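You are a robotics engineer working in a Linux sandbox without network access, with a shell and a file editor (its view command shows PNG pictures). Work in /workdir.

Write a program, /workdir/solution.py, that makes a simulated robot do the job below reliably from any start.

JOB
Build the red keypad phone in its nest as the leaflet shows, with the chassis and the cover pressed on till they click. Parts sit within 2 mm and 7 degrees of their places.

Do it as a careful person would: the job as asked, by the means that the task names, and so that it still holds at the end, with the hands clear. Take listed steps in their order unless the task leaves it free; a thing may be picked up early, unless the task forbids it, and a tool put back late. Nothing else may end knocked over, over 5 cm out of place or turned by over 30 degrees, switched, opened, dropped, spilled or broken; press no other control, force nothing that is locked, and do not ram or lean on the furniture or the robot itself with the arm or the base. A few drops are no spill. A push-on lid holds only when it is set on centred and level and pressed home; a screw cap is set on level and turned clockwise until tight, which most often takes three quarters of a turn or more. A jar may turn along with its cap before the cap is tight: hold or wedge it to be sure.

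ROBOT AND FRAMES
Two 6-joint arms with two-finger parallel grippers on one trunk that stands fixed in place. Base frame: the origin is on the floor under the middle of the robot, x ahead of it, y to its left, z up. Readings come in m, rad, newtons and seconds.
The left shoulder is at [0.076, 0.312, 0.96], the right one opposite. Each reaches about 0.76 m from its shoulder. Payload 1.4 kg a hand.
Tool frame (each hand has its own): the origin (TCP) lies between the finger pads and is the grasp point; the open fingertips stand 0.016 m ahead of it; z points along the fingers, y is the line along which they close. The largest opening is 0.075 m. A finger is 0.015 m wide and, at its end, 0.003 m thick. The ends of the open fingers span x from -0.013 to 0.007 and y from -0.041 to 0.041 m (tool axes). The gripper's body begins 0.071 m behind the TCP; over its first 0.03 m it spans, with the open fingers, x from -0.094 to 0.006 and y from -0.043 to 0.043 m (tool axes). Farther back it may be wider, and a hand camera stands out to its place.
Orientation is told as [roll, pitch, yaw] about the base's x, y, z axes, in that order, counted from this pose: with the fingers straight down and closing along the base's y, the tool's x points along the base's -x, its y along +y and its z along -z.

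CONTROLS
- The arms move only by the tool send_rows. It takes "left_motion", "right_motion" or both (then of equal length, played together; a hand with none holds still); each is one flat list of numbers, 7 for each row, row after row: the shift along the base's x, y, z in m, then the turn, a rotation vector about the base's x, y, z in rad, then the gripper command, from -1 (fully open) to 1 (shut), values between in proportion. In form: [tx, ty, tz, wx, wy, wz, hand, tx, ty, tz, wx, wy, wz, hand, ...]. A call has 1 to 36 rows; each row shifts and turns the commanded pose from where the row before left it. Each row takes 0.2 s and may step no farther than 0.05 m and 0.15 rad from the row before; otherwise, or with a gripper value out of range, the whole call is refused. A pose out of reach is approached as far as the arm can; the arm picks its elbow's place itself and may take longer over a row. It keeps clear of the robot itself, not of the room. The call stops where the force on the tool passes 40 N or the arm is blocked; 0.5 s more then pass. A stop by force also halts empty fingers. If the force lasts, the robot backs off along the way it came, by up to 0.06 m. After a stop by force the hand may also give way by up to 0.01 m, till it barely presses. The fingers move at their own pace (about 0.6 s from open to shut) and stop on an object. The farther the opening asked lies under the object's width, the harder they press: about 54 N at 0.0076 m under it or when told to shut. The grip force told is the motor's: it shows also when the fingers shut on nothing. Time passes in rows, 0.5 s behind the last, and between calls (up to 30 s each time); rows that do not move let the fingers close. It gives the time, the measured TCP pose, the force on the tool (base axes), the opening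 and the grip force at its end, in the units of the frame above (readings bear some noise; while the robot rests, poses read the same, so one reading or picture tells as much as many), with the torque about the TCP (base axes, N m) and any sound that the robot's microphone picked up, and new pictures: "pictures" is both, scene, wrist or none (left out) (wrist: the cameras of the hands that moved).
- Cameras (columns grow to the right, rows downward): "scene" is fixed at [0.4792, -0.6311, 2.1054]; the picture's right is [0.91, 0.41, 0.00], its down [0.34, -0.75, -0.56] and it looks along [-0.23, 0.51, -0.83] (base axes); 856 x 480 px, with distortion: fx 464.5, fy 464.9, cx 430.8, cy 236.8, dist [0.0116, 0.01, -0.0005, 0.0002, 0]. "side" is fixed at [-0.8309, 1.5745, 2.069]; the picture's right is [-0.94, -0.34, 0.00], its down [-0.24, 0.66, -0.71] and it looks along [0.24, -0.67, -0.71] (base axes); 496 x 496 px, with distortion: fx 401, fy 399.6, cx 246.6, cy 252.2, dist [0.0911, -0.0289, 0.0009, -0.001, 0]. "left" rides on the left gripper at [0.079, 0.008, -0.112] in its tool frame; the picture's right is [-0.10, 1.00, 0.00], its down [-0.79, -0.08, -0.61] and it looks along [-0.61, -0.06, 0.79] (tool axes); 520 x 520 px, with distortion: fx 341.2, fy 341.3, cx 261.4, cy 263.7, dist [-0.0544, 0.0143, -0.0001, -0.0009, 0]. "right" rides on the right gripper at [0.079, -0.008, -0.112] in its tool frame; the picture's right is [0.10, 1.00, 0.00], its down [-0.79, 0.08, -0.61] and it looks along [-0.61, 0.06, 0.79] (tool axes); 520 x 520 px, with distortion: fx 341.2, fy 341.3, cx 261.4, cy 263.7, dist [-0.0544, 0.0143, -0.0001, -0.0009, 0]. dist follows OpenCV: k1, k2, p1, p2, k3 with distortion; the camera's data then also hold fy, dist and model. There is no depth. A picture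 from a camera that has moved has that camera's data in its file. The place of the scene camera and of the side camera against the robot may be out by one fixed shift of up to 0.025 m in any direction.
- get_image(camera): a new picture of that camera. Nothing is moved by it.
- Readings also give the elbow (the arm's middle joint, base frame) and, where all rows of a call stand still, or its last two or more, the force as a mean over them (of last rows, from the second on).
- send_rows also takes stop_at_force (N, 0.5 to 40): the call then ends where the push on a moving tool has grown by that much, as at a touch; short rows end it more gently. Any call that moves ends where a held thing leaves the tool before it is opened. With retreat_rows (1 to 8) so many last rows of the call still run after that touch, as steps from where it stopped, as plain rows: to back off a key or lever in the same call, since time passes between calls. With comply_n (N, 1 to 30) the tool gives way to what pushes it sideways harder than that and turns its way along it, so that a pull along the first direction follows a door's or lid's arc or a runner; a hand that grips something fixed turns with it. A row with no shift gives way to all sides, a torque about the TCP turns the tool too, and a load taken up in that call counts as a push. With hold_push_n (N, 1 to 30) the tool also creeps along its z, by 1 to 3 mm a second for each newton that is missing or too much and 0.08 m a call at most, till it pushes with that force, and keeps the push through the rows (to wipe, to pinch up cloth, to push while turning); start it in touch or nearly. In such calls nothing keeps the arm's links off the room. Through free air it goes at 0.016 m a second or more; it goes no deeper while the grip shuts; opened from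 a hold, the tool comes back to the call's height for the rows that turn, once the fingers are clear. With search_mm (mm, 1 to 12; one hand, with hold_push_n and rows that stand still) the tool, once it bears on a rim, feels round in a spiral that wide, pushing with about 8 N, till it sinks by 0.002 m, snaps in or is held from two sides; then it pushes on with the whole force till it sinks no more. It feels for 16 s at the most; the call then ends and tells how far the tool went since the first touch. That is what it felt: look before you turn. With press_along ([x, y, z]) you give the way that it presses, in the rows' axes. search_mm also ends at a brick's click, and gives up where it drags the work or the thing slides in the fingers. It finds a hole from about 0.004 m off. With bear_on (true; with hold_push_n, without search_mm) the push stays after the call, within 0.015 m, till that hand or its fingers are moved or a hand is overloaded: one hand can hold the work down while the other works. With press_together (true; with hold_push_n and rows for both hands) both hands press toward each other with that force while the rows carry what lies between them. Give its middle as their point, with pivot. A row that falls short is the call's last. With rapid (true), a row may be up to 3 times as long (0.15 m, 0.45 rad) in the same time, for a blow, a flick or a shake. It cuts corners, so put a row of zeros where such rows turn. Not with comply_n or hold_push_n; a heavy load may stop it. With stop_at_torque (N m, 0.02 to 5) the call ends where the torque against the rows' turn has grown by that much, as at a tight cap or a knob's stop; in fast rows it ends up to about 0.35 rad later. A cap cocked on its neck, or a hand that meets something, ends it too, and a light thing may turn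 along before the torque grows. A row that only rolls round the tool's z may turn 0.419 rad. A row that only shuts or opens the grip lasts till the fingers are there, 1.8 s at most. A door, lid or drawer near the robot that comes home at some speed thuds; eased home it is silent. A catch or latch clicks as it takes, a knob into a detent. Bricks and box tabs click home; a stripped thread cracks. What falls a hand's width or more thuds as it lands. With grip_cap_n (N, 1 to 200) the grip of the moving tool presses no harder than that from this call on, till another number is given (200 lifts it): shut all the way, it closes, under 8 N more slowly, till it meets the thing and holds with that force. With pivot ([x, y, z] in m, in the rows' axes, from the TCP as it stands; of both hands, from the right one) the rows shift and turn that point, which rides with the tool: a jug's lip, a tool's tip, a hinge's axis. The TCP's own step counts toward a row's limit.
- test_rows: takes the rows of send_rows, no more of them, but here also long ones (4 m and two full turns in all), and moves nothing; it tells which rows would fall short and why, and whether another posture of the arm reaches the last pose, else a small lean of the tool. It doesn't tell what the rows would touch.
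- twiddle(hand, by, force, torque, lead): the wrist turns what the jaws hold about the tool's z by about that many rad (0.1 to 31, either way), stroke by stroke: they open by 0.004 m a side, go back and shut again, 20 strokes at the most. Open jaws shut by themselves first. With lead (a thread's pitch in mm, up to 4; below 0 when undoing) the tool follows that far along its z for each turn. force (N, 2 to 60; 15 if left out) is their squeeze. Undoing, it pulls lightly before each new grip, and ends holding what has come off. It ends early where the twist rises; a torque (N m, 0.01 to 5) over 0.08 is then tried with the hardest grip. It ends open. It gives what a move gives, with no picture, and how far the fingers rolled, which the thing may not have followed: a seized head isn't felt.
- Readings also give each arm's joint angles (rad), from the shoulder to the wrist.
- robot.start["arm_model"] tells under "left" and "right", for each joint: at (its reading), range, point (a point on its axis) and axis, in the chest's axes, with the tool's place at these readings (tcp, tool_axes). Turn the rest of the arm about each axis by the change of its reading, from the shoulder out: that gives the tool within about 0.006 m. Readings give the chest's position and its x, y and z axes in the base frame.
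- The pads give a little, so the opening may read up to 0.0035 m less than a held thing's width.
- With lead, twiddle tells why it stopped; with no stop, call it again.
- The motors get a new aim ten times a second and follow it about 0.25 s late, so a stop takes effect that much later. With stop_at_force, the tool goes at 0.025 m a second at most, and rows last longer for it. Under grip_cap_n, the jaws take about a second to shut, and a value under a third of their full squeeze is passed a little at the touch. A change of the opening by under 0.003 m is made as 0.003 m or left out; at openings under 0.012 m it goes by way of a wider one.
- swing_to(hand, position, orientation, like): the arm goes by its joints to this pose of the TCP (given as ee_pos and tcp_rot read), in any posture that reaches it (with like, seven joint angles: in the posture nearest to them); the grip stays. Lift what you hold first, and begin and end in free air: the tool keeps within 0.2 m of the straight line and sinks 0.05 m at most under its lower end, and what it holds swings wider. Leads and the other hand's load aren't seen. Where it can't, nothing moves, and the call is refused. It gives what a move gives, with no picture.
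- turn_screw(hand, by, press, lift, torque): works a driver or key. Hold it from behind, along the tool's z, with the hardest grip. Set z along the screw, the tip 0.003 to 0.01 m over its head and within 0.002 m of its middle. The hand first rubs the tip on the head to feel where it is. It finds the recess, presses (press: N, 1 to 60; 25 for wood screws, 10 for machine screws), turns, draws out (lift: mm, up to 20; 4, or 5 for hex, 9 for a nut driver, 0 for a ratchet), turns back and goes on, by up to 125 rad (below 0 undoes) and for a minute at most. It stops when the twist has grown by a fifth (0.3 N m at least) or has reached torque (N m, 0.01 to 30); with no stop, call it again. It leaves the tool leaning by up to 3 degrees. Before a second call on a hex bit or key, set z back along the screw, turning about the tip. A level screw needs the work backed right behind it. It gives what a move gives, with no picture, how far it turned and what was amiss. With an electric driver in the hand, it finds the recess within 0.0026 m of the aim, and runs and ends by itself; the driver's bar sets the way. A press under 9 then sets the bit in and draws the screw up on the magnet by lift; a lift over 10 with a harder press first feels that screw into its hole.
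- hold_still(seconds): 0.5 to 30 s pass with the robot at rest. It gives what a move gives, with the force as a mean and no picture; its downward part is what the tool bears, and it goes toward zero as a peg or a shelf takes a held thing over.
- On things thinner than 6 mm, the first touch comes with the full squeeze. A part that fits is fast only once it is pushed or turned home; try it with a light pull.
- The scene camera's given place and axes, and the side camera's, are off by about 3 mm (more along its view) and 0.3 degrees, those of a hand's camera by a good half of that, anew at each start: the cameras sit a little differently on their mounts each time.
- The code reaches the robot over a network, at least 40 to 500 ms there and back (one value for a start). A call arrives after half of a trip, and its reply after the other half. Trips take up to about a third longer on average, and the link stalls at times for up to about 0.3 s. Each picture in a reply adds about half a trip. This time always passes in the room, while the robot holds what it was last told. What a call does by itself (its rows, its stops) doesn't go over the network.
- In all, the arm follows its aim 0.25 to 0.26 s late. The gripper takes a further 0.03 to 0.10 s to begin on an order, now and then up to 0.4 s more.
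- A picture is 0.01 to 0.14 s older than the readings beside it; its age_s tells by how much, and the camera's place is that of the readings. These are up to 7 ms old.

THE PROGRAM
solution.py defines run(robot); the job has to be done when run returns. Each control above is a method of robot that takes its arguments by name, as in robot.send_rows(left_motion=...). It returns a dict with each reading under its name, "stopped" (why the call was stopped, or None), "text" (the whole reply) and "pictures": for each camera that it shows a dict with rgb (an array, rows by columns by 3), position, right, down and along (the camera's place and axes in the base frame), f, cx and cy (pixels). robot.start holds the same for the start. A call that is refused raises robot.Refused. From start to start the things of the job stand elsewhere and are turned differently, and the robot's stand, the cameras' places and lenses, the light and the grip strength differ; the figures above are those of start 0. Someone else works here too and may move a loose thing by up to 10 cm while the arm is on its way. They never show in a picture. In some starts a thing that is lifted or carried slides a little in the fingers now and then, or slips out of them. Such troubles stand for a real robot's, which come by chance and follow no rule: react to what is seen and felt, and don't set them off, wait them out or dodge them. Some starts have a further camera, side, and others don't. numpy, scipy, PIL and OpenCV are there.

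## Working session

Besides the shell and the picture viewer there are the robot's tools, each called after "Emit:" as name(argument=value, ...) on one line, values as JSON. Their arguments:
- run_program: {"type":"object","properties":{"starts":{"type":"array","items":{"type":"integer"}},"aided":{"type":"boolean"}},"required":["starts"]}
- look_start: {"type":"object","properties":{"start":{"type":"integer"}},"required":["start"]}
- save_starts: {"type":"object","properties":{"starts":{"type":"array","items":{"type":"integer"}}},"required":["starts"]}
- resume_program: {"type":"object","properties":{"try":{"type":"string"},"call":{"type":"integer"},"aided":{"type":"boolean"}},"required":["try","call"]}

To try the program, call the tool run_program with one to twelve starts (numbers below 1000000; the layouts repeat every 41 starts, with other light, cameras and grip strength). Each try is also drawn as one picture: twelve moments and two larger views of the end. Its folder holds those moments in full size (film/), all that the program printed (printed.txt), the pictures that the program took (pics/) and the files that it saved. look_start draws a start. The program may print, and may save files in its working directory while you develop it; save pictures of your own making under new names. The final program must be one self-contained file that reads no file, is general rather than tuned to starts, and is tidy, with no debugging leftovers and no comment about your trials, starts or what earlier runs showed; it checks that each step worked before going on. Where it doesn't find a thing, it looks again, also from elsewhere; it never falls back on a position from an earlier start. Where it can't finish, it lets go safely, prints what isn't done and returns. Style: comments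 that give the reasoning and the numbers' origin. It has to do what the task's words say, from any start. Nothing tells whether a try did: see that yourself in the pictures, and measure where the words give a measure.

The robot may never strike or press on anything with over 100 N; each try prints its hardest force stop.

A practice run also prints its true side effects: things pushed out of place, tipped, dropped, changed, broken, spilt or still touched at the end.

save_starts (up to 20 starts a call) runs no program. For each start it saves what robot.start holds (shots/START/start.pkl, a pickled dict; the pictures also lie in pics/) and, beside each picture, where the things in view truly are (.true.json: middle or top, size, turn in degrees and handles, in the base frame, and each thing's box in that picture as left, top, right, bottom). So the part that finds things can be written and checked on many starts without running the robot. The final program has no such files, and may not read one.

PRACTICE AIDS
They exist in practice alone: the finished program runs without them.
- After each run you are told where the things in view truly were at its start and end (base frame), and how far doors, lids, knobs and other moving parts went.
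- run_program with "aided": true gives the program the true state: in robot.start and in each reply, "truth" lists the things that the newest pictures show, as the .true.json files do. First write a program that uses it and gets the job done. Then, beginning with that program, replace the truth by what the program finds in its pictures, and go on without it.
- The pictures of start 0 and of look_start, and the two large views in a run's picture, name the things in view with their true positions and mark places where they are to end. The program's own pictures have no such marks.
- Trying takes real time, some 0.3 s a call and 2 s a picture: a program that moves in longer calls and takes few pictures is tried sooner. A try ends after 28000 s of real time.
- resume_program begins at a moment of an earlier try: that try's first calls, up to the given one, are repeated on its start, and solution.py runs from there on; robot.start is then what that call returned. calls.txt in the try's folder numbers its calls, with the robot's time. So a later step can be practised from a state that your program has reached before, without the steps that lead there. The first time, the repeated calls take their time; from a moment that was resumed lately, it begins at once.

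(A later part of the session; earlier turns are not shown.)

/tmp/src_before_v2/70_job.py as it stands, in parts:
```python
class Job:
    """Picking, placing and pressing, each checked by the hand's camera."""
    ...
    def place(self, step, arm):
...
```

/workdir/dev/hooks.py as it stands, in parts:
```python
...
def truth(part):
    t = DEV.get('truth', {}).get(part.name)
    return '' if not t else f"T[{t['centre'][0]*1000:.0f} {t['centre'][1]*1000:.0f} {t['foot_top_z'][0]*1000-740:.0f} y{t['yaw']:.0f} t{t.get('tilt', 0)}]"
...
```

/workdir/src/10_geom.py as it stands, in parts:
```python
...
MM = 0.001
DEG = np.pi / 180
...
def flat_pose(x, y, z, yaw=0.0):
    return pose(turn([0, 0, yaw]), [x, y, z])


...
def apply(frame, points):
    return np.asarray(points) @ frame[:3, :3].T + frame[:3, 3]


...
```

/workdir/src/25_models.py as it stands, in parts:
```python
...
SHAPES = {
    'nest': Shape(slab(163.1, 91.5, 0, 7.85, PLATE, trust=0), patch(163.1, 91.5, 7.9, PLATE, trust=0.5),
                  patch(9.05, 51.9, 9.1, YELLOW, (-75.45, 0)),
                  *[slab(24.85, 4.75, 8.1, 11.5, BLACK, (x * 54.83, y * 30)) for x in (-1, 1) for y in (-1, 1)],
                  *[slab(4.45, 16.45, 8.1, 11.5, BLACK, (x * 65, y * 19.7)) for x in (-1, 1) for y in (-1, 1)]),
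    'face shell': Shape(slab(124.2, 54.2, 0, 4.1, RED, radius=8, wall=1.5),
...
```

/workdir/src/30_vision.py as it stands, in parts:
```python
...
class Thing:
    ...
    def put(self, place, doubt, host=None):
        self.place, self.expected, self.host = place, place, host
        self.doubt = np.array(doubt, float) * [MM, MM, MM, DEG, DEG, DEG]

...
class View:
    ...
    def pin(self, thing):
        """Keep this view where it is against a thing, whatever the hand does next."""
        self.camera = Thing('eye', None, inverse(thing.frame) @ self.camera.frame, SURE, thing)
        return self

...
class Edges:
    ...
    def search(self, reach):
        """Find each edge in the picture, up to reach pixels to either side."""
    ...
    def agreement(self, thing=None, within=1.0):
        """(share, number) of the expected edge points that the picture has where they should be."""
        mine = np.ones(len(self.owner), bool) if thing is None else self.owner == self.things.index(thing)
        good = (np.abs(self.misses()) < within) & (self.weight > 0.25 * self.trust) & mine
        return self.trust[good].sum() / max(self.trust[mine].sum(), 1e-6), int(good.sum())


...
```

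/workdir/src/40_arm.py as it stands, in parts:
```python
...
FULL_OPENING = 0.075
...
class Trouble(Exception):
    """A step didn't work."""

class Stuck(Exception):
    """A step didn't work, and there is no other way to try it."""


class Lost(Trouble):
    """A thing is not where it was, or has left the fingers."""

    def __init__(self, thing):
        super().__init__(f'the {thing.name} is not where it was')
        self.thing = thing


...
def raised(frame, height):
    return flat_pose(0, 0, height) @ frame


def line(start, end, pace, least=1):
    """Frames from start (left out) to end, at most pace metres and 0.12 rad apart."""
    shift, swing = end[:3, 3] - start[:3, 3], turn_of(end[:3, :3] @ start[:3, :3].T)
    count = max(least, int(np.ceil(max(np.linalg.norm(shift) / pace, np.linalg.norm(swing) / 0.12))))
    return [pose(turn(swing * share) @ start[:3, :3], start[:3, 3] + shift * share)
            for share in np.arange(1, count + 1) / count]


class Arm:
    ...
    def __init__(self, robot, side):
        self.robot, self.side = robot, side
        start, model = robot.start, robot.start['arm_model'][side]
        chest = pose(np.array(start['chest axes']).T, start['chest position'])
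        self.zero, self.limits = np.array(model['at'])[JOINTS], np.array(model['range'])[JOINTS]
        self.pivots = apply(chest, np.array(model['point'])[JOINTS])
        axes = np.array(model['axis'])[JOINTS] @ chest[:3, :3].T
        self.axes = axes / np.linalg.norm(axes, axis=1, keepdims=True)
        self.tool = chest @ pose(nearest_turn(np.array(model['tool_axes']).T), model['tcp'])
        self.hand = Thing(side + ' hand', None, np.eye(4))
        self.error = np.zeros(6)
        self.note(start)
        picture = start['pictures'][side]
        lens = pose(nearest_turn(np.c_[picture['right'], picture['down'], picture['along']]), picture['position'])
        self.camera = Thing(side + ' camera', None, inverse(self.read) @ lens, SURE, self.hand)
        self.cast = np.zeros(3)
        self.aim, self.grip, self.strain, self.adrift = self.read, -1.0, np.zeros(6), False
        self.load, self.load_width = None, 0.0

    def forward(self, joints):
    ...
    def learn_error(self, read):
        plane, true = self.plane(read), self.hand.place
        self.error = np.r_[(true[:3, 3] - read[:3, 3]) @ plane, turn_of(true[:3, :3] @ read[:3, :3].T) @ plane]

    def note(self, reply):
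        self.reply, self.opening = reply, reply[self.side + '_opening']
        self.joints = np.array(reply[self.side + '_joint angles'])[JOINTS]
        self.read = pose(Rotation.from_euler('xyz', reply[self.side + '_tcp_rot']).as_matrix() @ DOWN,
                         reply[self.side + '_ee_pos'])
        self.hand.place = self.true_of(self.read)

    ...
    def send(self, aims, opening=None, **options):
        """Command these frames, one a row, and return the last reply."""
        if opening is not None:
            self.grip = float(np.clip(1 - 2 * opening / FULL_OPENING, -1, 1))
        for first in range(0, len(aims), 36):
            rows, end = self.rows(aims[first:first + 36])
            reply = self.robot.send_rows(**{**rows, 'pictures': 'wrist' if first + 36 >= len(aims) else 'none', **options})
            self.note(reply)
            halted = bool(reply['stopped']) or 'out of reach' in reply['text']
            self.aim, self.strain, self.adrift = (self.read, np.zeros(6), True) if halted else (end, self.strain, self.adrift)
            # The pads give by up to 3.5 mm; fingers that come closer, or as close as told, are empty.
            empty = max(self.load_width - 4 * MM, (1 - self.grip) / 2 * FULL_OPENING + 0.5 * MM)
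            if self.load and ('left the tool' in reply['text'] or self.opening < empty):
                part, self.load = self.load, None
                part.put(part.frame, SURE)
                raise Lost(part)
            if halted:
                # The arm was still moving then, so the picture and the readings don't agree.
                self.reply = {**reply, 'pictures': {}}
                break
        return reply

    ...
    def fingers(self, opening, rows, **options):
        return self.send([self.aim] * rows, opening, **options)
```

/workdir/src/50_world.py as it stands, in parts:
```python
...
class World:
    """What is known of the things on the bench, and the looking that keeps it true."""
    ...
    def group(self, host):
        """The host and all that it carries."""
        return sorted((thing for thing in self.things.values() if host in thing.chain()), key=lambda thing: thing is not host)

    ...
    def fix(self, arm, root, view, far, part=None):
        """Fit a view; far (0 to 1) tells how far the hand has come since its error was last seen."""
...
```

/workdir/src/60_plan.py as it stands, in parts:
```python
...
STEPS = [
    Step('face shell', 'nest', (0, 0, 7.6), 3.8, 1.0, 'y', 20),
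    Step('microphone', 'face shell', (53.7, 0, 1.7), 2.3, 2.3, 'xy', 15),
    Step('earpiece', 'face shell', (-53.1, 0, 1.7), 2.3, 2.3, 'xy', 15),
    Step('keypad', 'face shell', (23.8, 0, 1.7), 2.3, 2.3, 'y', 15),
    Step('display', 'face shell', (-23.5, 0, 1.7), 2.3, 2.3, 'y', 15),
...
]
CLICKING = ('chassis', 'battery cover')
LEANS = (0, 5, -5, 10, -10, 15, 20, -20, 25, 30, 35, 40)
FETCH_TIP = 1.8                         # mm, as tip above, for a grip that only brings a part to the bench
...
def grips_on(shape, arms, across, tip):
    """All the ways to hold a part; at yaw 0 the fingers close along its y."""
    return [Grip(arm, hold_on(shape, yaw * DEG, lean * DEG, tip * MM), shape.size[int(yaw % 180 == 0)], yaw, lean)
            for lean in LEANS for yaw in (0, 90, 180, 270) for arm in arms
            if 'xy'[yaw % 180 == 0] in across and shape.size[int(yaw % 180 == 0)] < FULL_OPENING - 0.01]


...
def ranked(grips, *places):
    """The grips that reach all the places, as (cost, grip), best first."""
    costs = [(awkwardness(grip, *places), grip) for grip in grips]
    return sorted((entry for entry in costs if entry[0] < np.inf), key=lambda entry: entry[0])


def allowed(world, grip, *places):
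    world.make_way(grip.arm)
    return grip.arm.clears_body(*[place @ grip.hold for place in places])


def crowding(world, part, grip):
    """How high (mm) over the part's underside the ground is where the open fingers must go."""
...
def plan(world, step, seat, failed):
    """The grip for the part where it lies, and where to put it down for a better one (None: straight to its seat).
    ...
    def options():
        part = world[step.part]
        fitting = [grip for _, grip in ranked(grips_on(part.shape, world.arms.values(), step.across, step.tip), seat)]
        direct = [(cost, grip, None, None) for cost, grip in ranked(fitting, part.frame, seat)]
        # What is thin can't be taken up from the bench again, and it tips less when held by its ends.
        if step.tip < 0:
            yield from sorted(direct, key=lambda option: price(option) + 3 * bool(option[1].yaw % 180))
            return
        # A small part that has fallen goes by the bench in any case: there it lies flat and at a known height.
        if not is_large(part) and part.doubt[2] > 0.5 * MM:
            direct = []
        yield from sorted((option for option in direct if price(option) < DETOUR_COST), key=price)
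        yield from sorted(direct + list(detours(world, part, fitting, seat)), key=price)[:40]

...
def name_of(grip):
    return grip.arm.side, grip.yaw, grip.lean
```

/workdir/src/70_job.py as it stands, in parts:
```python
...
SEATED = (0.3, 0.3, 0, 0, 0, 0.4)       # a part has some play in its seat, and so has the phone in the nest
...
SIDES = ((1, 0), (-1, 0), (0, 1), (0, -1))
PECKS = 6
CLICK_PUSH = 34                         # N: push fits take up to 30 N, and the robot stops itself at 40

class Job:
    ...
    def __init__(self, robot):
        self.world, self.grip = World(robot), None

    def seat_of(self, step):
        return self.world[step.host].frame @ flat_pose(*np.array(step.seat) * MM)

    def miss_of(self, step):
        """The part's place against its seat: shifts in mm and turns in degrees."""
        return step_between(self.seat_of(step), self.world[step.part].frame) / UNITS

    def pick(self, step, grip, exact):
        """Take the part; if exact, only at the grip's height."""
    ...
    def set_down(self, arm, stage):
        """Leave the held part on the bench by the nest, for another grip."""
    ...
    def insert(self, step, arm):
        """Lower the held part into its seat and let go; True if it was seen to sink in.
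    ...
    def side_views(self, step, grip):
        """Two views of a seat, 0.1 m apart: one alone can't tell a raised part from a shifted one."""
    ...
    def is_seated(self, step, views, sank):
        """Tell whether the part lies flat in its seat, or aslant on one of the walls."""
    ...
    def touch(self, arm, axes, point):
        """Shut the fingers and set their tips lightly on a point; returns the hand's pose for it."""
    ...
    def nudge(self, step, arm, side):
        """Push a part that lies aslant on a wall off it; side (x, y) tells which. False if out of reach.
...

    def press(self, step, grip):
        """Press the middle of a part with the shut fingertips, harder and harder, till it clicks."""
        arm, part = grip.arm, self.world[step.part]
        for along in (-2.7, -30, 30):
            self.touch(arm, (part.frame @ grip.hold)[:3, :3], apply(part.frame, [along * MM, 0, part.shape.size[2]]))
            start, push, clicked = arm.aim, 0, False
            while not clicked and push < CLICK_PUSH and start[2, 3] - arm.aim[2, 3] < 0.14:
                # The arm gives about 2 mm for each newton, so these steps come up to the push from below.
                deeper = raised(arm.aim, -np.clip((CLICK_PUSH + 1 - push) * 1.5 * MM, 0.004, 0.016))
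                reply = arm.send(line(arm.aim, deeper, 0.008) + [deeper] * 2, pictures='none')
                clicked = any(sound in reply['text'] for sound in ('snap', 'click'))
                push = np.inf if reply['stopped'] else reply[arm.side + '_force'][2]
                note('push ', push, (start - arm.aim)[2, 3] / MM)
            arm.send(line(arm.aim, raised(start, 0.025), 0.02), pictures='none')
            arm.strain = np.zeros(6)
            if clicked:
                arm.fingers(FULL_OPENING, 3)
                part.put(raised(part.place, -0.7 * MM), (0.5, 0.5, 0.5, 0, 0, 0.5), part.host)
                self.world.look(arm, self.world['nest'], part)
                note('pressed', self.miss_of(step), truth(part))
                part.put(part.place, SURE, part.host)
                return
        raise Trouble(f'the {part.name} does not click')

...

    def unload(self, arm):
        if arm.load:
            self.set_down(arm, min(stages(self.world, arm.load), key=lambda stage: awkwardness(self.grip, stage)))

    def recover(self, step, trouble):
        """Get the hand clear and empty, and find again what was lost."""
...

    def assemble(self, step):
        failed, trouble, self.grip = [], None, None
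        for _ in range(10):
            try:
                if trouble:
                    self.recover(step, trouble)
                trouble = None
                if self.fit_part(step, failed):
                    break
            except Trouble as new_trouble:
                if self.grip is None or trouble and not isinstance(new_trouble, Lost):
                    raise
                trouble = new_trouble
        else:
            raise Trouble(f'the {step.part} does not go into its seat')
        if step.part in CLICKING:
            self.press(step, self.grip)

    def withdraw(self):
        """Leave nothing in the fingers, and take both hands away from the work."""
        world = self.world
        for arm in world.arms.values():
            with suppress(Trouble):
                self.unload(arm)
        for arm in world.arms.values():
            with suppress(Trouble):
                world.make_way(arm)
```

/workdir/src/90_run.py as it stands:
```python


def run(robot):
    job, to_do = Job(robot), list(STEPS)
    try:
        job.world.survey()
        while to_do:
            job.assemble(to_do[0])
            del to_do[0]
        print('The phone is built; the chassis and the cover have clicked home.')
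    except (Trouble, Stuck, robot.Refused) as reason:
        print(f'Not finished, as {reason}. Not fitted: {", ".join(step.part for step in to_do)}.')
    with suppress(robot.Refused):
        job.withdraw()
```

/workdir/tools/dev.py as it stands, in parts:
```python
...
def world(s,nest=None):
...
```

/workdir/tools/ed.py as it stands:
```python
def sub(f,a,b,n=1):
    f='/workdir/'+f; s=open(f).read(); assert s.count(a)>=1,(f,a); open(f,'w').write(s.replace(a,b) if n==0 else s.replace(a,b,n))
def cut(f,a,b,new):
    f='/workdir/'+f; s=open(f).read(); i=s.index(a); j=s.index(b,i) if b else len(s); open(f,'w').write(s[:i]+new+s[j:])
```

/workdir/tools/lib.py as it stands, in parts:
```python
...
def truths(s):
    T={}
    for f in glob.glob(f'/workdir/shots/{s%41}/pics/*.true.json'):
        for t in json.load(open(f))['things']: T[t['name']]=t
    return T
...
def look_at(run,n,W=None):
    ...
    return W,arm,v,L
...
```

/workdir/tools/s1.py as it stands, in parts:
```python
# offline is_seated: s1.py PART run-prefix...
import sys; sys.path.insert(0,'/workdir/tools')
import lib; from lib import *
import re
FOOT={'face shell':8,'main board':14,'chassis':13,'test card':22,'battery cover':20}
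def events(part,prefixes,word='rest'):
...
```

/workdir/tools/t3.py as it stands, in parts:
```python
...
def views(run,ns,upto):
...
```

```bash
cd /workdir; grep -h "heard" runs/0[34]*/log.txt | sed -E 's/.*heard: //' | sort | uniq -c; PYTHONPATH=tools python - <<'E'
from ed import *
f='src/40_arm.py'
cut(f,"class Stuck(","class Lost(","")
sub(f,"""        self.load, self.load_width = None, 0.0
""","""        self.load, self.load_width, self.sounds = None, 0.0, set()
""")
sub(f,"""            self.note(reply)
            halted =""","""            self.note(reply)
            self.sounds |= {sound for sound in ('snap', 'click', 'pop') if sound in reply['text'].partition('heard:')[2]}
            halted =""")
f='src/60_plan.py'
sub(f,"CLICKING = ('chassis', 'battery cover')\n","# The parts that click on, each with the steps whose parts lie in sight under it.\nCLICKING = {'chassis': STEPS[5:6], 'battery cover': STEPS[7:14]}\n")
sub(f,"""def allowed(""","""def fitting_grips(world, step, seat):
    return [grip for _, grip in ranked(grips_on(SHAPES[step.part], world.arms.values(), step.across, step.tip), seat)]


def allowed(""")
sub(f,"""        part = world[step.part]
        fitting = [grip for _, grip in ranked(grips_on(part.shape, world.arms.values(), step.across, step.tip), seat)]
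""","""        part, fitting = world[step.part], fitting_grips(world, step, seat)
""")
f='src/70_job.py'
sub(f,"self.world, self.grip = World(robot), None","self.world, self.grip, self.doubtful = World(robot), None, set()")
sub(f,"CLICK_PUSH = 34 ","CLICK_TRAVEL = 0.7                      # mm that the chassis and the cover sink as they click\nCLICK_PUSH = 34 ")
cut(f,"    def press(","    def unload(",'''    def press(self, step):
        """Press a part with the shut fingertips, harder and harder; True if it clicks and stays down."""
        arm, part = self.grip.arm, self.world[step.part]
        arm.sounds.clear()
        # First over the card holder, which is nearest to the middle, then toward each end.
        for along in (-2.7, -30, 30):
            self.touch(arm, (part.frame @ self.grip.hold)[:3, :3], apply(part.frame, [along * MM, 0, part.shape.size[2]]))
            start, push = arm.aim, 0
            while not arm.sounds and push < CLICK_PUSH and start[2, 3] - arm.aim[2, 3] < 0.14:
                # The arm gives about 2 mm for each newton, so these steps come up to the push from below.
                deeper = raised(arm.aim, -np.clip((CLICK_PUSH + 1 - push) * 1.5 * MM, 0.004, 0.016))
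                reply = arm.send(line(arm.aim, deeper, 0.008) + [deeper] * 2, pictures='none')
                push = np.inf if reply['stopped'] else reply[arm.side + '_force'][2]
                note('push ', push, (start - arm.aim)[2, 3] / MM)
            arm.send(line(arm.aim, raised(start, 0.025), 0.02), pictures='none')
            arm.strain = np.zeros(6)
            if arm.sounds:
                break
        arm.fingers(FULL_OPENING, 3, pictures='none')
        note('pressed', arm.sounds, truth(part))
        # Over a part that stands proud it may click, but pops off again once the push is gone.
        if not arm.sounds or 'pop' in arm.sounds:
            return False
        part.put(flat_pose(0, 0, (step.seat[2] - CLICK_TRAVEL) * MM), SEATED, part.host)
        return True

    def see_home(self, step, sank):
        """Check a part that has been let go at its seat, and nudge it in if need be; True if it lies there."""
        part, tried = self.world[step.part], []
        # A thin part is hard to take out again, so it is nudged for longer.
        for nudges_left in reversed(range(3 if step.tip > 0 else 7)):
            if self.is_seated(step, self.side_views(step, self.grip), sank):
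                return True
            # It is on the wall that it is shifted toward and that it rises toward.
            miss = self.miss_of(step)
            toward = miss[:2] + np.array([-miss[4], miss[3]]) * DEG * part.shape.size[:2] / (step.wall * MM)
            for side in sorted(SIDES, key=lambda side: 0.5 * tried.count(side) - toward @ side) * bool(nudges_left):
                tried.append(side)
                if self.nudge(step, self.grip.arm, side):
                    break
        # If it hasn't stirred for pushes from all sides, more likely the pictures err than that it is caught.
        if step.tip < 0 and np.abs(miss[:2]).max() < 2.5:
            self.doubtful.add(step.part)
            part.put(flat_pose(*np.array(step.seat) * MM), SEATED, part.host)
            return True
        return False

    def is_home(self, step):
        """Whether a part that lies about at its seat is in it, or can be nudged in."""
        miss, seat = self.miss_of(step), self.seat_of(step)
        if np.abs(miss[:2]).max() > 4 or abs(miss[5]) > 15:
            return False
        self.grip = next((grip for grip in fitting_grips(self.world, step, seat) if allowed(self.world, grip, seat)), self.grip)
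        return self.see_home(step, sank=False)

    def fit_part(self, step, failed):
        """One try at bringing a part from where it lies into its seat; True if it lies there afterwards."""
        self.grip, stage = plan(self.world, step, self.seat_of(step), failed)
        grip = self.grip
        note('grip', *name_of(grip), 'direct' if stage is None else 'staged')
        failed.append(name_of(grip))
        # Fingers that go down too far beside a part on a riser or on the phone would take that along.
        self.pick(step, grip, exact=stage is None or crowding(self.world, self.world[step.part], grip) < -1.5)
        failed.clear()
        if stage is not None:
            self.set_down(grip.arm, stage)
            return False
        return self.see_home(step, sank=(self.drop_in if step.part == 'test card' else self.insert)(step, grip.arm))

''')
cut(f,"    def assemble(","    def withdraw(",'''    def seat(self, step):
        """Get a part into its seat from wherever it lies, and whatever happens to it on the way."""
        failed, trouble, self.grip = [], None, None
        for attempt in range(10):
            try:
                if trouble:
                    self.recover(step, trouble)
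                # A part that has slipped over its seat may well have fallen into it.
                unchecked, trouble = attempt == 0 or isinstance(trouble, Lost), None
                if unchecked and self.is_home(step) or self.fit_part(step, failed):
                    return
            except Trouble as new_trouble:
                if self.grip is None or trouble and not isinstance(new_trouble, Lost):
                    raise
                trouble = new_trouble
        raise Trouble(f'the {step.part} does not go into its seat')

    def assemble(self, step):
        """Do one step of the leaflet. What won't stay pressed on comes off again, and the parts under it are seen to."""
        for tries_left in (2, 1, 0):
            self.seat(step)
            if step.part not in CLICKING or self.press(step):
                return
            if tries_left:
                self.pick(step, self.grip, exact=True)
                self.unload(self.grip.arm)
                for earlier in CLICKING[step.part]:
                    self.seat(earlier)
        raise Trouble(f'the {step.part} does not click home')

''')
f='src/90_run.py'
sub(f,"(Trouble, Stuck, robot.Refused)","(Trouble, robot.Refused)")
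sub(f,"""    with suppress(robot.Refused):""","""    if job.doubtful:
        print(f'Not seen to lie flat: {", ".join(sorted(job.doubtful))}.')
    with suppress(robot.Refused):""")
E
for p in "vibration motor" camera "test card" earpiece; do echo "== $p"; python tools/s1.py "$p" 040 038 | cut -c1-150; done
```

```text
      1 pop
     22 snap
== vibration motor
start48 123 ok False [-0.5 -0.6  1.7 -9.3 -2.6 -3.9] lift 3.1 [6.  3.6 5.1 5.4 6.1] 0.7  T[434 28 19 y-89 t0]
start54 116 ok True [-0.1 -0.2  0.   0.  -1.9  0.1] lift 0.1 [8.  5.9 5.4 6.7 5.8] 0.8  T[434 -23 19 y-90 t0]
start102 126 ok True [-0.5 -0.3  0.1  0.1 -1.2  0.1] lift 0.2 [7.9 5.5 6.  6.9 6.6] 0.7  T[384 -73 19 y-90 t0]
start107 123 ok True [ 0.3  0.1  0.1 -0.5 -3.4  0.1] lift 0.4 [8.6 7.2 6.5 7.5 7.7] 0.7  T[434 -22 19 y-91 t0]
start112 125 ok False [-0.4 -0.6  1.4 -9.4  0.4 -2.9] lift 2.6 [7.4 5.1 5.4 6.8 7.7] 0.7  T[434 78 19 y-89 t0]
start117 138 ok True [-0.   0.3  0.2 -0.4 -3.5 -1. ] lift 0.5 [6.8 3.9 5.5 5.6 4.8] 0.6  T[384 27 19 y-91 t0]
start121 107 ok True [ 0.7  0.1  0.2 -0.3 -1.2  0.4] lift 0.2 [8.3 5.1 5.6 7.5 7.1] 0.7  T[485 77 19 y-90 t0]
start82 171 ok False [  0.9   0.2   1.3  -0.1 -20.   -0. ] lift 2.9 [5.9 6.  5.2 4.9 5.2] 0.7  T[485 78 19 y-90 t0]
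start82 175 ok True [ 0.7  0.3  0.3 -0.2 -2.1 -0.1] lift 0.4 [6.1 5.1 4.4 5.  5. ] 0.7  T[485 77 19 y-90 t0]
start82 179 ok True [ 0.7  0.3  0.2 -0.9 -1.4 -0.3] lift 0.4 [5.3 4.7 3.5 4.2 4.2] 0.7  T[485 77 19 y-90 t0]
start83 98 ok False [-0.4 -0.7  1.2 -9.3  0.4 -3.4] lift 2.5 [7.6 4.3 4.7 7.5 7.6] 0.7  T[434 128 19 y-89 t0]
start84 86 ok True [-0.3 -0.1  0.1 -0.2 -2.5 -0.4] lift 0.3 [6.8 4.5 5.7 5.8 5.1] 0.7  T[384 28 19 y-90 t0]
start89 120 ok True [ 0.3  0.   0.1 -0.7  1.1 -0.5] lift 0.3 [7.1 4.7 4.6 6.9 6.7] 0.7  T[434 27 19 y-89 t0]
start89 124 ok True [ 0.4  0.   0.2 -1.   0.4 -0.2] lift 0.3 [7.2 5.5 5.6 7.1 6.9] 0.7  T[434 27 19 y-89 t0]
start89 128 ok True [ 0.6  0.2  0.2 -0.6 -0.1 -0.4] lift 0.3 [7.1 5.8 5.3 6.9 6.9] 0.7  T[434 27 19 y-90 t0]
start89 158 ok True [ 0.1  0.1  0.2 -1.1  1.4 -1.4] lift 0.4 [7.3 3.8 5.5 7.  6.5] 0.7  T[434 28 19 y-90 t0]
start89 162 ok True [ 0.  -0.   0.1  0.1  2.2 -0.4] lift 0.3 [7.1 5.1 5.9 7.  7.1] 0.7  T[434 28 19 y-90 t0]
start90 143 ok False [  1.7   0.1   1.5  -0.3 -18.7   0.3] lift 2.9 [4.8 6.3 4.3 3.9 4.6] 0.5  T[384 -72 19 y-89 t0]
start90 147 ok True [ 0.7 -0.3  0.1 -0.1 -0.3  0.4] lift 0.1 [8.5 5.9 4.8 7.2 7.3] 0.7  T[384 -73 19 y-90 t0]
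== camera
start48 161 ok True [ 0.5  0.2  0.5  0.3 -0.6 -0.3] lift 0.5 [6.8 6.2 5.  5.5 5.2] 0.8  T[426 60 19 y-89 t0]
start54 145 ok False [-0.2 -1.3  1.7 -9.8 -0.  -0. ] lift 2.8 [5.6 3.8 5.2 4.5 6.6] 0.8  T[425 11 19 y-90 t0]
start102 147 ok True [ 0.5  0.1  0.3 -0.2 -0.1 -0.2] lift 0.3 [6.3 4.9 5.1 5.9 5.8] 0.8  T[377 -40 19 y-91 t0]
start107 142 ok False [ 1.3 -1.   1.4 -9.9 -0.9 -0.4] lift 2.5 [6.3 5.5 4.4 4.  6.6] 0.9  T[427 10 19 y-90 t0]
start112 162 NOT True [ 0.2 -0.4  0.3  0.4 -0.5 -1.5] lift 0.3 [5.9 5.5 5.3 4.3 5.2] 0.9  T[425 111 19 y-90 t12]
start117 157 ok True [ 0.1  0.3 -0.3 -0.9 -1.3 -0.7] lift -0.2 [6.1 4.6 5.5 4.1 5.8] 0.9  T[376 60 19 y-89 t0]
start121 144 ok True [ 0.   0.   0.5 -0.8 -0.3  0.3] lift 0.5 [6.4 5.9 4.7 5.4 5.3] 0.8  T[476 111 19 y-90 t0]
start83 140 ok True [ 0.2 -0.2  0.3 -0.3 -0.4  1.3] lift 0.3 [7.2 5.4 5.1 6.  5.5] 0.8  T[425 161 19 y-90 t0]
start84 107 ok True [-0.8  0.6 -0.3 -0.7 -0.7 -0.1] lift -0.2 [6.2 4.8 4.8 4.3 5.2] 0.9  T[377 61 19 y-90 t0]
start89 191 ok True [ 0.4 -0.3  0.1 -0.1 -0.2 -0. ] lift 0.1 [8.  6.5 6.2 5.6 6. ] 0.8  T[426 60 19 y-89 t0]
start90 166 ok True [ 0.3 -0.2  0.3 -0.3  0.3  0.6] lift 0.3 [6.8 4.9 5.3 6.6 5.2] 0.8  T[376 -39 19 y-90 t0]
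== test card
start48 206 ok True [ 0.9  0.4 -0.3 -0.1 -1.  -0.2] lift -0.2 [10.   9.5  7.9  9.5  8.8] 0.9  T[434 12 22 y-89 t0]
start102 181 NOT True [-0.3 -0.1  0.3 -0.1  2.1 -0.5] lift 0.5 [8.8 8.1 8.2 8.4 7.3] 0.8  T[384 -86 22 y-91 t6]
start102 185 ok True [ 1.2 -0.2 -0.1  0.5 -2.1 -0. ] lift 0.2 [9.4 8.  8.1 8.4 8.1] 0.8  T[384 -88 22 y-90 t0]
start107 178 NOT False [-1.6 -0.6  0.9 -2.7  2.2  1.8] lift 1.7 [7.5 7.4 7.3 7.6 7.9] 0.8  T[434 -35 22 y-89 t6]
start107 182 ok True [ 1.  -0.3  0.   0.2  0.4 -0.7] lift 0.0 [7.9 6.7 6.9 6.9 7.2] 0.8  T[434 -38 22 y-91 t0]
start107 186 ok True [ 1.2 -0.3 -0.  -0.2 -2.2 -0.6] lift 0.2 [8.1 7.5 7.9 7.6 8. ] 0.9  T[434 -38 22 y-91 t0]
start107 190 ok True [ 1.1 -0.3  0.   0.3  0.8 -0.5] lift 0.1 [8.3 7.2 8.  7.3 7.9] 0.9  T[434 -38 22 y-91 t0]
start107 194 ok False [ 1.6 -0.9  0.5  0.3  4.7 -0.3] lift 1.1 [6.4 5.7 6.8 5.4 6.6] 0.8  T[434 -38 22 y-91 t0]
start107 198 ok True [ 1.1 -0.4 -0.1  0.5 -1.4 -1.7] lift 0.1 [8.5 7.3 8.2 7.4 7.6] 0.8  T[434 -38 22 y-91 t0]
start107 202 ok True [ 1.  -0.3 -0.  -0.2  0.5 -0.2] lift -0.0 [8.3 7.5 7.1 7.1 7.9] 0.9  T[434 -37 22 y-91 t0]
start107 206 ok False [ 1.5 -0.7  0.5 -3.2  0.9  1. ] lift 1.2 [7.8 8.  6.4 7.6 8.2] 0.8  T[434 -38 22 y-91 t0]
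start107 210 ok False [ 1.6 -0.5  0.4 -1.   6.7  0.4] lift 1.5 [7.5 6.9 8.4 8.1 7.8] 0.8  T[434 -38 22 y-91 t0]
start112 198 ok True [ 0.9 -0.2 -0.3  2.2 -0.8 -1.5] lift 0.2 [8.  7.4 5.2 6.5 6.8] 0.8  T[434 62 22 y-90 t0]
start112 202 ok True [ 1.1 -0.1 -0.5  1.7  2.6 -0.7] lift 0.1 [8.5 7.8 6.4 7.2 7.7] 0.8  T[434 62 22 y-90 t0]
start117 190 ok True [ 1.5 -0.1  0.1 -0.4  5.5  0.1] lift 0.8 [9.3 7.9 8.6 8.7 8.5] 0.8  T[383 12 22 y-90 t0]
start121 202 ok True [ 0.6 -1.   0.3  0.2 -0.5 -1.2] lift 0.3 [9.7 9.6 9.1 9.2 9.2] 0.9  T[484 63 22 y-91 t0]
start83 182 ok True [ 0.7 -0.7 -0.  -0.3 -0.4 -0.6] lift 0.0 [9.9 8.6 8.9 9.1 8.2] 0.9  T[433 113 22 y-90 t0]
start84 138 ok True [ 0.5 -0.1  0.2 -0.  -3.4 -0.7] lift 0.6 [8.9 8.7 7.8 7.1 7.8] 0.8  T[384 12 22 y-91 t0]
start90 197 ok False [ 2.  -0.7  0.4 -3.2  5.1  1.6] lift 1.7 [7.5 7.8 8.  7.4 8.2] 0.8  T[384 -88 22 y-90 t0]
== earpiece
start41 43 ok True [-0.   0.7 -0.1  0.1  0.1  0.3] lift -0.1 [8.3 6.7 5.8 6.7 4.9] 0.7  T[485 113 9 y-90 t0]
start43 40 ok True [-0.1  0.2  0.2  0.2  1.2  0.3] lift 0.2 [9.4 6.9 6.9 8.3 7.9] 0.8  T[385 64 9 y-90 t0]
start48 48 NOT False [-2.7 -0.3  1.4 -0.1 16.8  0.4] lift 2.8 [4.6 3.9 8.8 4.8 4.3] 0.6  T[434 65 9 y-90 t16]
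start48 52 ok True [ 0.4 -0.2 -0.  -0.  -1.3  0.6] lift 0.0 [8.8 6.9 5.8 7.3 7.5] 0.7  T[433 63 9 y-89 t0]
start49 52 ok True [-0.2  0.3 -0.1 -0.2  0.9  0. ] lift -0.1 [9.4 8.2 7.2 6.  6.4] 0.7  T[384 -37 9 y-90 t0]
start54 45 ok True [ 0.4 -0.4 -0.  -0.2  0.7 -0. ] lift 0.0 [8.8 5.3 5.8 7.7 7.4] 0.7  T[434 13 9 y-90 t0]
start102 55 ok True [ 0.3  0.4  0.1  0.1  2.3 -0.3] lift 0.2 [8.7 5.6 7.3 7.3 7.2] 0.7  T[384 -37 9 y-90 t0]
start107 55 ok True [ 0.   0.4  0.  -0.1  1.9  0.1] lift 0.2 [8.2 5.1 6.8 6.4 7.6] 0.7  T[434 13 9 y-90 t0]
start112 39 ok True [ 0.   0.3  0.1 -0.1  0.9  0.2] lift 0.1 [8.9 6.9 8.2 7.  7.8] 0.7  T[435 113 9 y-90 t0]
start117 53 ok True [-0.1  0.1  0.   0.3 -2.   0.4] lift 0.2 [9.1 7.9 6.4 7.2 8. ] 0.7  T[384 63 9 y-90 t0]
start121 42 ok True [ 0.  -0.   0.   0.  -1.1 -0.2] lift 0.1 [8.2 7.2 5.6 6.3 5.6] 0.7  T[484 113 9 y-90 t0]
start82 42 ok True [ 0.4 -0.1 -0.2  0.1 -0.1 -0.1] lift -0.2 [8.4 5.1 5.3 5.7 4.6] 0.7  T[484 113 9 y-90 t0]
start83 35 ok True [-0.1 -0.  -0.   0.   1.   0.6] lift 0.1 [9.  5.8 6.8 7.5 7.7] 0.7  T[434 164 9 y-89 t0]
start84 36 ok True [ 0.2 -0.2 -0.   0.  -0.8  0.2] lift 0.0 [8.8 6.8 5.9 7.5 7.2] 0.7  T[384 63 9 y-90 t0]
start89 39 NOT False [-2.3 -0.1  1.4  0.2 16.4  0.3] lift 2.8 [5.2 5.  8.1 5.8 4.7] 0.7  T[434 65 9 y-90 t16]
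start89 43 ok True [ 0.2 -0.2  0.1  0.1  2.7  0.1] lift 0.3 [8.6 6.4 7.6 7.3 6.8] 0.7  T[434 63 9 y-90 t0]
start90 53 ok True [-0.1  0.3  0.1 -0.   0.2 -0.2] lift 0.1 [9.8 6.9 5.7 6.9 7. ] 0.7  T[385 -37 9 y-90 t0]
start95 44 ok True [ 0.4  0.2  0.  -0.2 -3.3 -0.5] lift 0.3 [8.9 8.3 5.7 6.6 7.1] 0.6  T[434 13 9 y-91 t0]
start98 47 NOT False [-3.  -0.1  1.6 -0.  18.2  0.6] lift 3.1 [6.  5.5 8.5 4.9 5.2] 0.7  T[434 115 9 y-90 t17]
start98 51 ok True [ 0.2 -0.1  0.1 -0.1  3.   0.5] lift 0.4 [8.2 6.6 8.  7.1 7.2] 0.8  T[434 113 9 y-90 t0]
```

```bash
cd /workdir; cat > tools/s5.py <<'E'
# offline is_seated with a refit by the current models: s5.py PART run-prefix...
import sys; sys.path.insert(0,'/workdir/tools')
import lib; from lib import *
from s1 import events
part=sys.argv[1]; st=[s for s in STEPS if s.part==part][0]; R=[]
for run,n,ok,T in events(part,sys.argv[2:]):
    W=None; views=[]
    for k in (n-1,n):
        W,arm,v,L=look_at(run,k,W)
        W['chassis'].put(flat_pose(0,0,4.3*MM),SEATED,W['face shell'])
        p=W[part]; p.put(flat_pose(*np.array(st.seat)*MM),JUST_LEFT,W[st.host])
        arm.learn_error(v.read)
        e=W.fix(arm,W['nest'],v,0.15,p); views.append(v.pin(p.host))
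    j=Job.__new__(Job); j.world=W; out=[]
    lib.note=lambda *a: out.append(a)
    try: r=j.is_seated(st,views,False)
    except Lost: r='lost'
    a=out[-1]; print(run[4:],n,'ok' if ok else 'NOT',r,*[np.round(x,1) if not isinstance(x,str) else x for x in a[1:]],T,np.round(W['chassis'].place[:2,3]/MM,1),np.round(e.agreement(W['chassis'])[0],2))
    if ok and r is True: R.append(a[1])
print(np.mean(R,0),np.std(R,0))
E
for p in "test card" camera; do echo "== $p"; python tools/s5.py "$p" 040 038 | cut -c1-170; done
```

```text
== test card
start48 206 ok True [ 0.9  0.4 -0.3 -0.1 -1.1 -0.2] lift -0.2 [10.   9.5  8.4  9.5  8.4] 0.9  T[434 12 22 y-89 t0] [ 0.1 -0.3] 0.72
start102 181 NOT True [-1.1  0.1  0.5  0.3  2.6 -0.8] lift 0.8 [8.7 7.4 8.9 8.5 7.7] 0.8  T[384 -86 22 y-91 t6] [ 0.1 -0.2] 0.62
start102 185 ok True [ 0.5 -0.1 -0.   0.2  1.6  0.3] lift 0.1 [7.8 6.2 7.7 7.  7.3] 0.8  T[384 -88 22 y-90 t0] [ 0.3 -0. ] 0.64
start107 178 NOT False [-1.6 -0.6  0.9 -2.7  2.5  1.8] lift 1.7 [7.5 7.1 7.5 7.7 8. ] 0.8  T[434 -35 22 y-89 t6] [-0.1  0. ] 0.49
start107 182 ok True [ 0.7 -0.4  0.1 -0.4  0.4  0.2] lift 0.1 [8.4 7.3 7.9 6.5 8.3] 0.8  T[434 -38 22 y-91 t0] [-0.1  0.2] 0.67
start107 186 ok False [ 1.  -0.7  0.4 -3.2  0.2  1. ] lift 1.0 [7.8 7.4 7.  7.3 7.9] 0.8  T[434 -38 22 y-91 t0] [-0.2  0.1] 0.68
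start107 190 ok False [ 1.5 -0.7  0.4 -0.7  6.3 -0.2] lift 1.3 [7.2 7.1 7.8 7.3 7.8] 0.8  T[434 -38 22 y-91 t0] [-0.2  0.1] 0.7
start107 194 ok False [ 1.1 -0.7  0.4 -2.8  0.3  1.2] lift 0.9 [8.1 7.1 8.2 7.7 8.2] 0.8  T[434 -38 22 y-91 t0] [-0.2  0.3] 0.69
start107 198 ok False [ 1.4 -0.7  0.4 -0.5  6.2 -0.1] lift 1.3 [8.  8.  8.4 7.9 8.1] 0.8  T[434 -38 22 y-91 t0] [-0.2  0.1] 0.69
start107 202 ok False [ 1.6 -0.7  0.5 -1.1  6.6 -0.1] lift 1.5 [7.7 7.7 8.1 7.  7.6] 0.8  T[434 -37 22 y-91 t0] [-0.3  0.3] 0.67
start107 206 ok False [ 1.  -0.7  0.4 -3.4  0.1  0.5] lift 1.1 [7.2 7.8 6.2 7.2 8. ] 0.8  T[434 -38 22 y-91 t0] [-0.2  0.3] 0.58
start107 210 ok False [ 1.2 -0.7  0.4 -3.1  0.8  1.2] lift 1.1 [7.5 7.2 7.9 7.5 8.3] 0.8  T[434 -38 22 y-91 t0] [-0.4  0.2] 0.6
start112 198 ok True [ 0.9 -0.2 -0.3  2.1 -0.8 -1.4] lift 0.1 [7.8 7.2 4.1 6.9 6.9] 0.8  T[434 62 22 y-90 t0] [-0.  -0.2] 0.79
start112 202 ok True [ 1.  -0.  -0.5  1.7  3.  -0.7] lift 0.1 [8.7 7.5 6.3 7.4 7.1] 0.8  T[434 62 22 y-90 t0] [-0.3 -0.4] 0.82
start117 190 ok True [ 1.5 -0.1  0.  -0.3  5.4 -0. ] lift 0.7 [9.3 8.  8.7 8.8 8.6] 0.8  T[383 12 22 y-90 t0] [ 0.1 -0.2] 0.67
start121 202 ok True [ 0.6 -1.   0.2  0.2 -0.5 -1.2] lift 0.2 [9.7 9.5 9.1 9.1 9.2] 0.9  T[484 63 22 y-91 t0] [-0.2 -0.2] 0.61
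start83 182 ok True [ 0.6 -0.6 -0.  -0.3 -0.5 -0.6] lift 0.0 [9.9 9.5 8.7 8.8 8.2] 0.9  T[433 113 22 y-90 t0] [-0.4 -0.4] 0.63
start84 138 ok True [ 0.4 -0.2  0.1 -0.5 -3.  -1.1] lift 0.5 [8.5 8.2 7.9 8.  7.8] 0.8  T[384 12 22 y-91 t0] [0.3 0.1] 0.55
start90 197 ok False [ 1.6 -0.3  0.1 -0.2  5.3  0.2] lift 0.7 [9.4 7.7 8.4 8.6 8.6] 0.8  T[384 -88 22 y-90 t0] [ 0.  -0.1] 0.54
[ 0.79 -0.25 -0.09  0.27  0.48 -0.54] [0.31 0.36 0.23 0.89 2.34 0.59]
== camera
start48 161 ok True [ 0.4  0.2  0.5  0.1 -0.4  0. ] lift 0.5 [6.8 6.2 5.3 5.3 5.4] 0.8  T[426 60 19 y-89 t0] [ 0.2 -0.2] 0.82
start54 145 ok False [ -0.1  -1.2   1.4 -10.   -0.3  -0.2] lift 2.5 [6.1 4.5 4.8 4.6 6.7] 0.8  T[425 11 19 y-90 t0] [ 0.2 -0.3] 0.84
start102 147 ok True [ 0.4  0.2  0.1 -0.   0.1  0. ] lift 0.1 [6.8 4.8 5.1 5.9 5.5] 0.8  T[377 -40 19 y-91 t0] [ 0.1 -0.2] 0.79
start107 142 ok False [  0.8  -0.9   1.4 -10.1  -0.8  -0.2] lift 2.5 [6.2 5.6 4.2 4.1 6.5] 0.9  T[427 10 19 y-90 t0] [-0.1 -0.2] 0.8
start112 162 NOT False [  0.2  -1.    1.4 -12.4   0.6   0.3] lift 2.8 [5.1 5.2 4.9 4.3 5.4] 0.9  T[425 111 19 y-90 t12] [0.1 0. ] 0.78
start117 157 ok True [-0.3  0.4 -0.3 -1.  -1.4 -0.8] lift -0.1 [6.2 4.6 5.4 4.2 5.7] 0.9  T[376 60 19 y-89 t0] [ 0.2 -0.5] 0.72
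start121 144 ok True [-0.1  0.1  0.4 -0.9 -0.5 -0. ] lift 0.5 [6.  5.5 4.7 5.5 5.9] 0.8  T[476 111 19 y-90 t0] [-0.1 -0.2] 0.78
start83 140 ok True [-0.  -0.1  0.3 -0.3 -0.4  1.3] lift 0.3 [6.8 5.8 5.2 6.  5.3] 0.8  T[425 161 19 y-90 t0] [-0.2 -0.3] 0.83
start84 107 ok True [-0.8  0.6 -0.3 -0.8 -0.6 -0.2] lift -0.2 [6.  4.8 5.1 4.4 5.3] 0.9  T[377 61 19 y-90 t0] [ 0.2 -0.1] 0.79
start89 191 ok True [ 0.4 -0.2  0.1 -0.1 -0.2 -0. ] lift 0.1 [8.  6.5 6.1 5.5 6. ] 0.8  T[426 60 19 y-89 t0] [ 0.3 -0.1] 0.81
start90 166 ok True [ 0.2 -0.2  0.3 -0.1  0.3  0.4] lift 0.3 [6.8 4.7 5.3 6.1 5.5] 0.8  T[376 -39 19 y-90 t0] [ 0.1 -0.1] 0.84
[ 0.03  0.11  0.14 -0.39 -0.4   0.1 ] [0.4  0.25 0.29 0.42 0.47 0.56]
```

```bash
cd /workdir; cat > tools/x2.py <<'E'
import sys,re; sys.path.insert(0,'/workdir/tools')
from lib import *
# per part: estimated miss (hover/down) against the truth in the nest's frame, and the seated truth
D={}; S={}
for f in sorted(glob.glob('runs/040*/log.txt')+glob.glob('runs/03[89]*/log.txt')):
    run=f.split('/')[1]; s=int(run.split('start')[1]); 
    T=truths(s); n=T['nest'] if 'nest' in T else [v for k,v in T.items() if 'nest' in k][0]
    c=np.array(n['centre'][:2])*1000; yaw=n['yaw']
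    for l in open(f):
        m=re.search(r'=== step (\d+) (.*)',l)
        if m: step=m.group(2); i=int(m.group(1))
        m=re.match(r'\[\d+\|(\d+)\S*\] (hover|down|slide|rest) +\[([^\]]*)\].*T\[(\S+) (\S+) (\S+) y(\S+) t(\d+)',l)
        if m:
            v=np.array(m.group(3).split(),float); p=np.array([float(m.group(4)),float(m.group(5))])-c
            q=np.array([-p[1],p[0]])-np.array(STEPS[i].seat[:2])
            if m.group(2)=='rest':
                if m.group(8)=='0' and np.abs(q).max()<2: S.setdefault(step,[]).append(q)
            elif np.abs(q-v[:2]).max()<2.5: D.setdefault(step,[]).append(q-v[:2])
    print(run,c,yaw,end='; ')
print()
for k in D: print(f'{k:16s} truth-est held',np.mean(D[k],0),np.std(D[k],0),len(D[k]),' seated truth-seat',np.mean(S[k],0),len(S[k]),' => aim error',np.mean(D[k],0)-np.mean(S[k],0))
E
python tools/x2.py
```

```text
Traceback (most recent call last):
  File "/workdir/tools/x2.py", line 7, in <module>
    T=truths(s); n=T['nest'] if 'nest' in T else [v for k,v in T.items() if 'nest' in k][0]
                                                 ~~~~~~~~~~~~~~~~~~~~~~~~~~~~~~~~~~~~~~~^^^
IndexError: list index out of range
```

```bash
cd /workdir; python - <<'E'
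import sys; sys.path.insert(0,'tools')
from lib import *
T=truths(2); print(T.keys()); print(list(T.values())[0]); 
print(pickle.load(open('tools/nests.pkl','rb')).__class__)
E
cat tools/nests.py | head -20
```

```text
dict_keys(['face shell', 'earpiece', 'display', 'keypad', 'microphone', 'main board', 'camera', 'torch lamp', 'loudspeaker', 'vibration motor', 'small battery', 'aerial', 'test card', 'chassis', 'battery cover', 'thumb nut'])
{'name': 'face shell', 'centre': [0.28, 0.214, 0.755], 'size': [0.124, 0.054, 0.01], 'yaw': -95.0, 'tilt': 0, 'foot_top_z': [0.75, 0.76], 'box': [-9, 99, 88, 164]}
<class 'dict'>
import lib; from lib import *
from d3 import NEST as OLD
out={}
for s in range(41):
    st=pickle.load(open(f'/workdir/shots/{s}/start.pkl','rb')); p=st['pictures']['scene']
    cam=Thing('c',None,pose(nearest_turn(np.c_[p['right'],p['down'],p['along']]),p['position']))
    View.free_of_hand=lambda self,margin=3: np.ones(self.rgb.shape[:2],bool)
    v=View(p,cam,0.07); T=truths(s)
    # shift of the camera from the true boxes
    tj=json.load(open(f'/workdir/shots/{s}/pics/000_scene.true.json'))['things']; tj=[t for t in tj if 'box' in t]
    P=np.array([t['centre'] for t in tj]); U=np.array([[(t['box'][0]+t['box'][2])/2,(t['box'][1]+t['box'][3])/2] for t in tj])
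    for _ in range(5):
        r=(v.project(P)-U).ravel(); J=np.stack([((v.project(P-1e-3*e)-U).ravel()-r)/1e-3 for e in np.eye(3)[:2]],1)
        d=-np.linalg.lstsq(J,r,rcond=None)[0]; cam.place=flat_pose(*d,0)@cam.place
    xs=np.arange(.25,.65,.002); ys=np.arange(-.25,.25,.002)
    g=np.stack(np.broadcast_arrays(xs[:,None],ys,.748),-1); im=v.colours(v.project(g))
    t=tints(im); bench=np.median(t.reshape(-1,3),0)
    grey=np.exp(-(((t-bench-(tints(PLATE)-tints(BENCH)))[...,:2]/.12)**2).sum(-1)/2).astype(np.float32)
    k=np.zeros((57,93),np.float32)-.5; k[6:-6,6:-6]=1
    sc=cv2.matchTemplate(grey,k,cv2.TM_CCORR); i,j=np.unravel_index(sc.argmax(),sc.shape)
```

```bash
cd /workdir; PYTHONPATH=tools python - <<'E'
from ed import *
f='tools/x2.py'
cut(f,"    T=truths(s);","    for l in open(f)","""    src=f if 'step 0 ' in open(f).read() else 'runs/038_start48/log.txt'
    m=re.search(r'rest .*T\\[(\\S+) (\\S+) ',open(src).read()); c=np.round((np.array(m.groups(),float)-[384.3,10])/50)*50+[384.3,10]; yaw=0
""")
E
python tools/x2.py
```

```text
038_start41 [484.3  60. ] 0; 038_start43 [384.3  10. ] 0; 038_start48 [434.3  10. ] 0; 038_start49 [384.3 -90. ] 0; 038_start54 [434.3 -40. ] 0; 038_start57 [434.3  60. ] 0; 040_start102 [384.3 -90. ] 0; 040_start107 [434.3 -40. ] 0; 040_start112 [434.3  60. ] 0; 040_start117 [384.3  10. ] 0; 040_start121 [484.3  60. ] 0; 040_start82 [484.3  60. ] 0; 040_start83 [434.3 110. ] 0; 040_start84 [384.3  10. ] 0; 040_start89 [434.3  10. ] 0; 040_start90 [384.3 -90. ] 0; 040_start95 [434.3 -40. ] 0; 040_start98 [434.3  60. ] 0; 
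face shell       truth-est held [-0.07 -0.28] [0.33 0.32] 53  seated truth-seat [ 0.  -0.3] 19  => aim error [-0.07  0.02]
microphone       truth-est held [-0.21 -0.72] [0.58 0.52] 80  seated truth-seat [ 0.13 -0.19] 18  => aim error [-0.34 -0.53]
earpiece         truth-est held [-0.31 -0.51] [0.65 0.44] 88  seated truth-seat [-0.02 -0.12] 17  => aim error [-0.29 -0.38]
keypad           truth-est held [-0.49 -0.36] [0.65 0.39] 58  seated truth-seat [-0.07 -0.37] 15  => aim error [-0.43  0.01]
display          truth-est held [-0.42 -0.41] [0.51 0.4 ] 64  seated truth-seat [-0.17 -0.43] 15  => aim error [-0.26  0.03]
main board       truth-est held [-0.22 -0.43] [0.61 0.37] 61  seated truth-seat [-0.33 -0.17] 15  => aim error [ 0.11 -0.27]
chassis          truth-est held [-0.63 -0.34] [0.66 0.35] 83  seated truth-seat [-0.38 -0.45] 13  => aim error [-0.24  0.11]
vibration motor  truth-est held [ 0.   -0.12] [0.72 0.39] 121  seated truth-seat [ 0.33 -0.09] 19  => aim error [-0.32 -0.03]
torch lamp       truth-est held [ 0.14 -0.17] [1.01 0.6 ] 33  seated truth-seat [ 0.35 -0.26] 11  => aim error [-0.21  0.1 ]
camera           truth-est held [-0.1  -0.66] [0.34 0.82] 45  seated truth-seat [ 0.3 -0.2] 10  => aim error [-0.4  -0.46]
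aerial           truth-est held [ 0.15 -0.36] [0.57 0.5 ] 45  seated truth-seat [ 0.33 -0.21] 11  => aim error [-0.18 -0.15]
loudspeaker      truth-est held [ 0.37 -0.4 ] [0.78 0.37] 46  seated truth-seat [ 0.36 -0.12] 11  => aim error [ 0.   -0.28]
test card        truth-est held [-0.83 -0.16] [0.63 0.68] 45  seated truth-seat [ 0.52 -0.42] 17  => aim error [-1.35  0.26]
small battery    truth-est held [ 0.12 -0.33] [0.82 0.36] 26  seated truth-seat [-0.22 -0.41] 9  => aim error [0.34 0.08]
battery cover    truth-est held [-0.42 -0.35] [0.66 0.4 ] 47  seated truth-seat [-0.29 -0.16] 7  => aim error [-0.14 -0.19]
```

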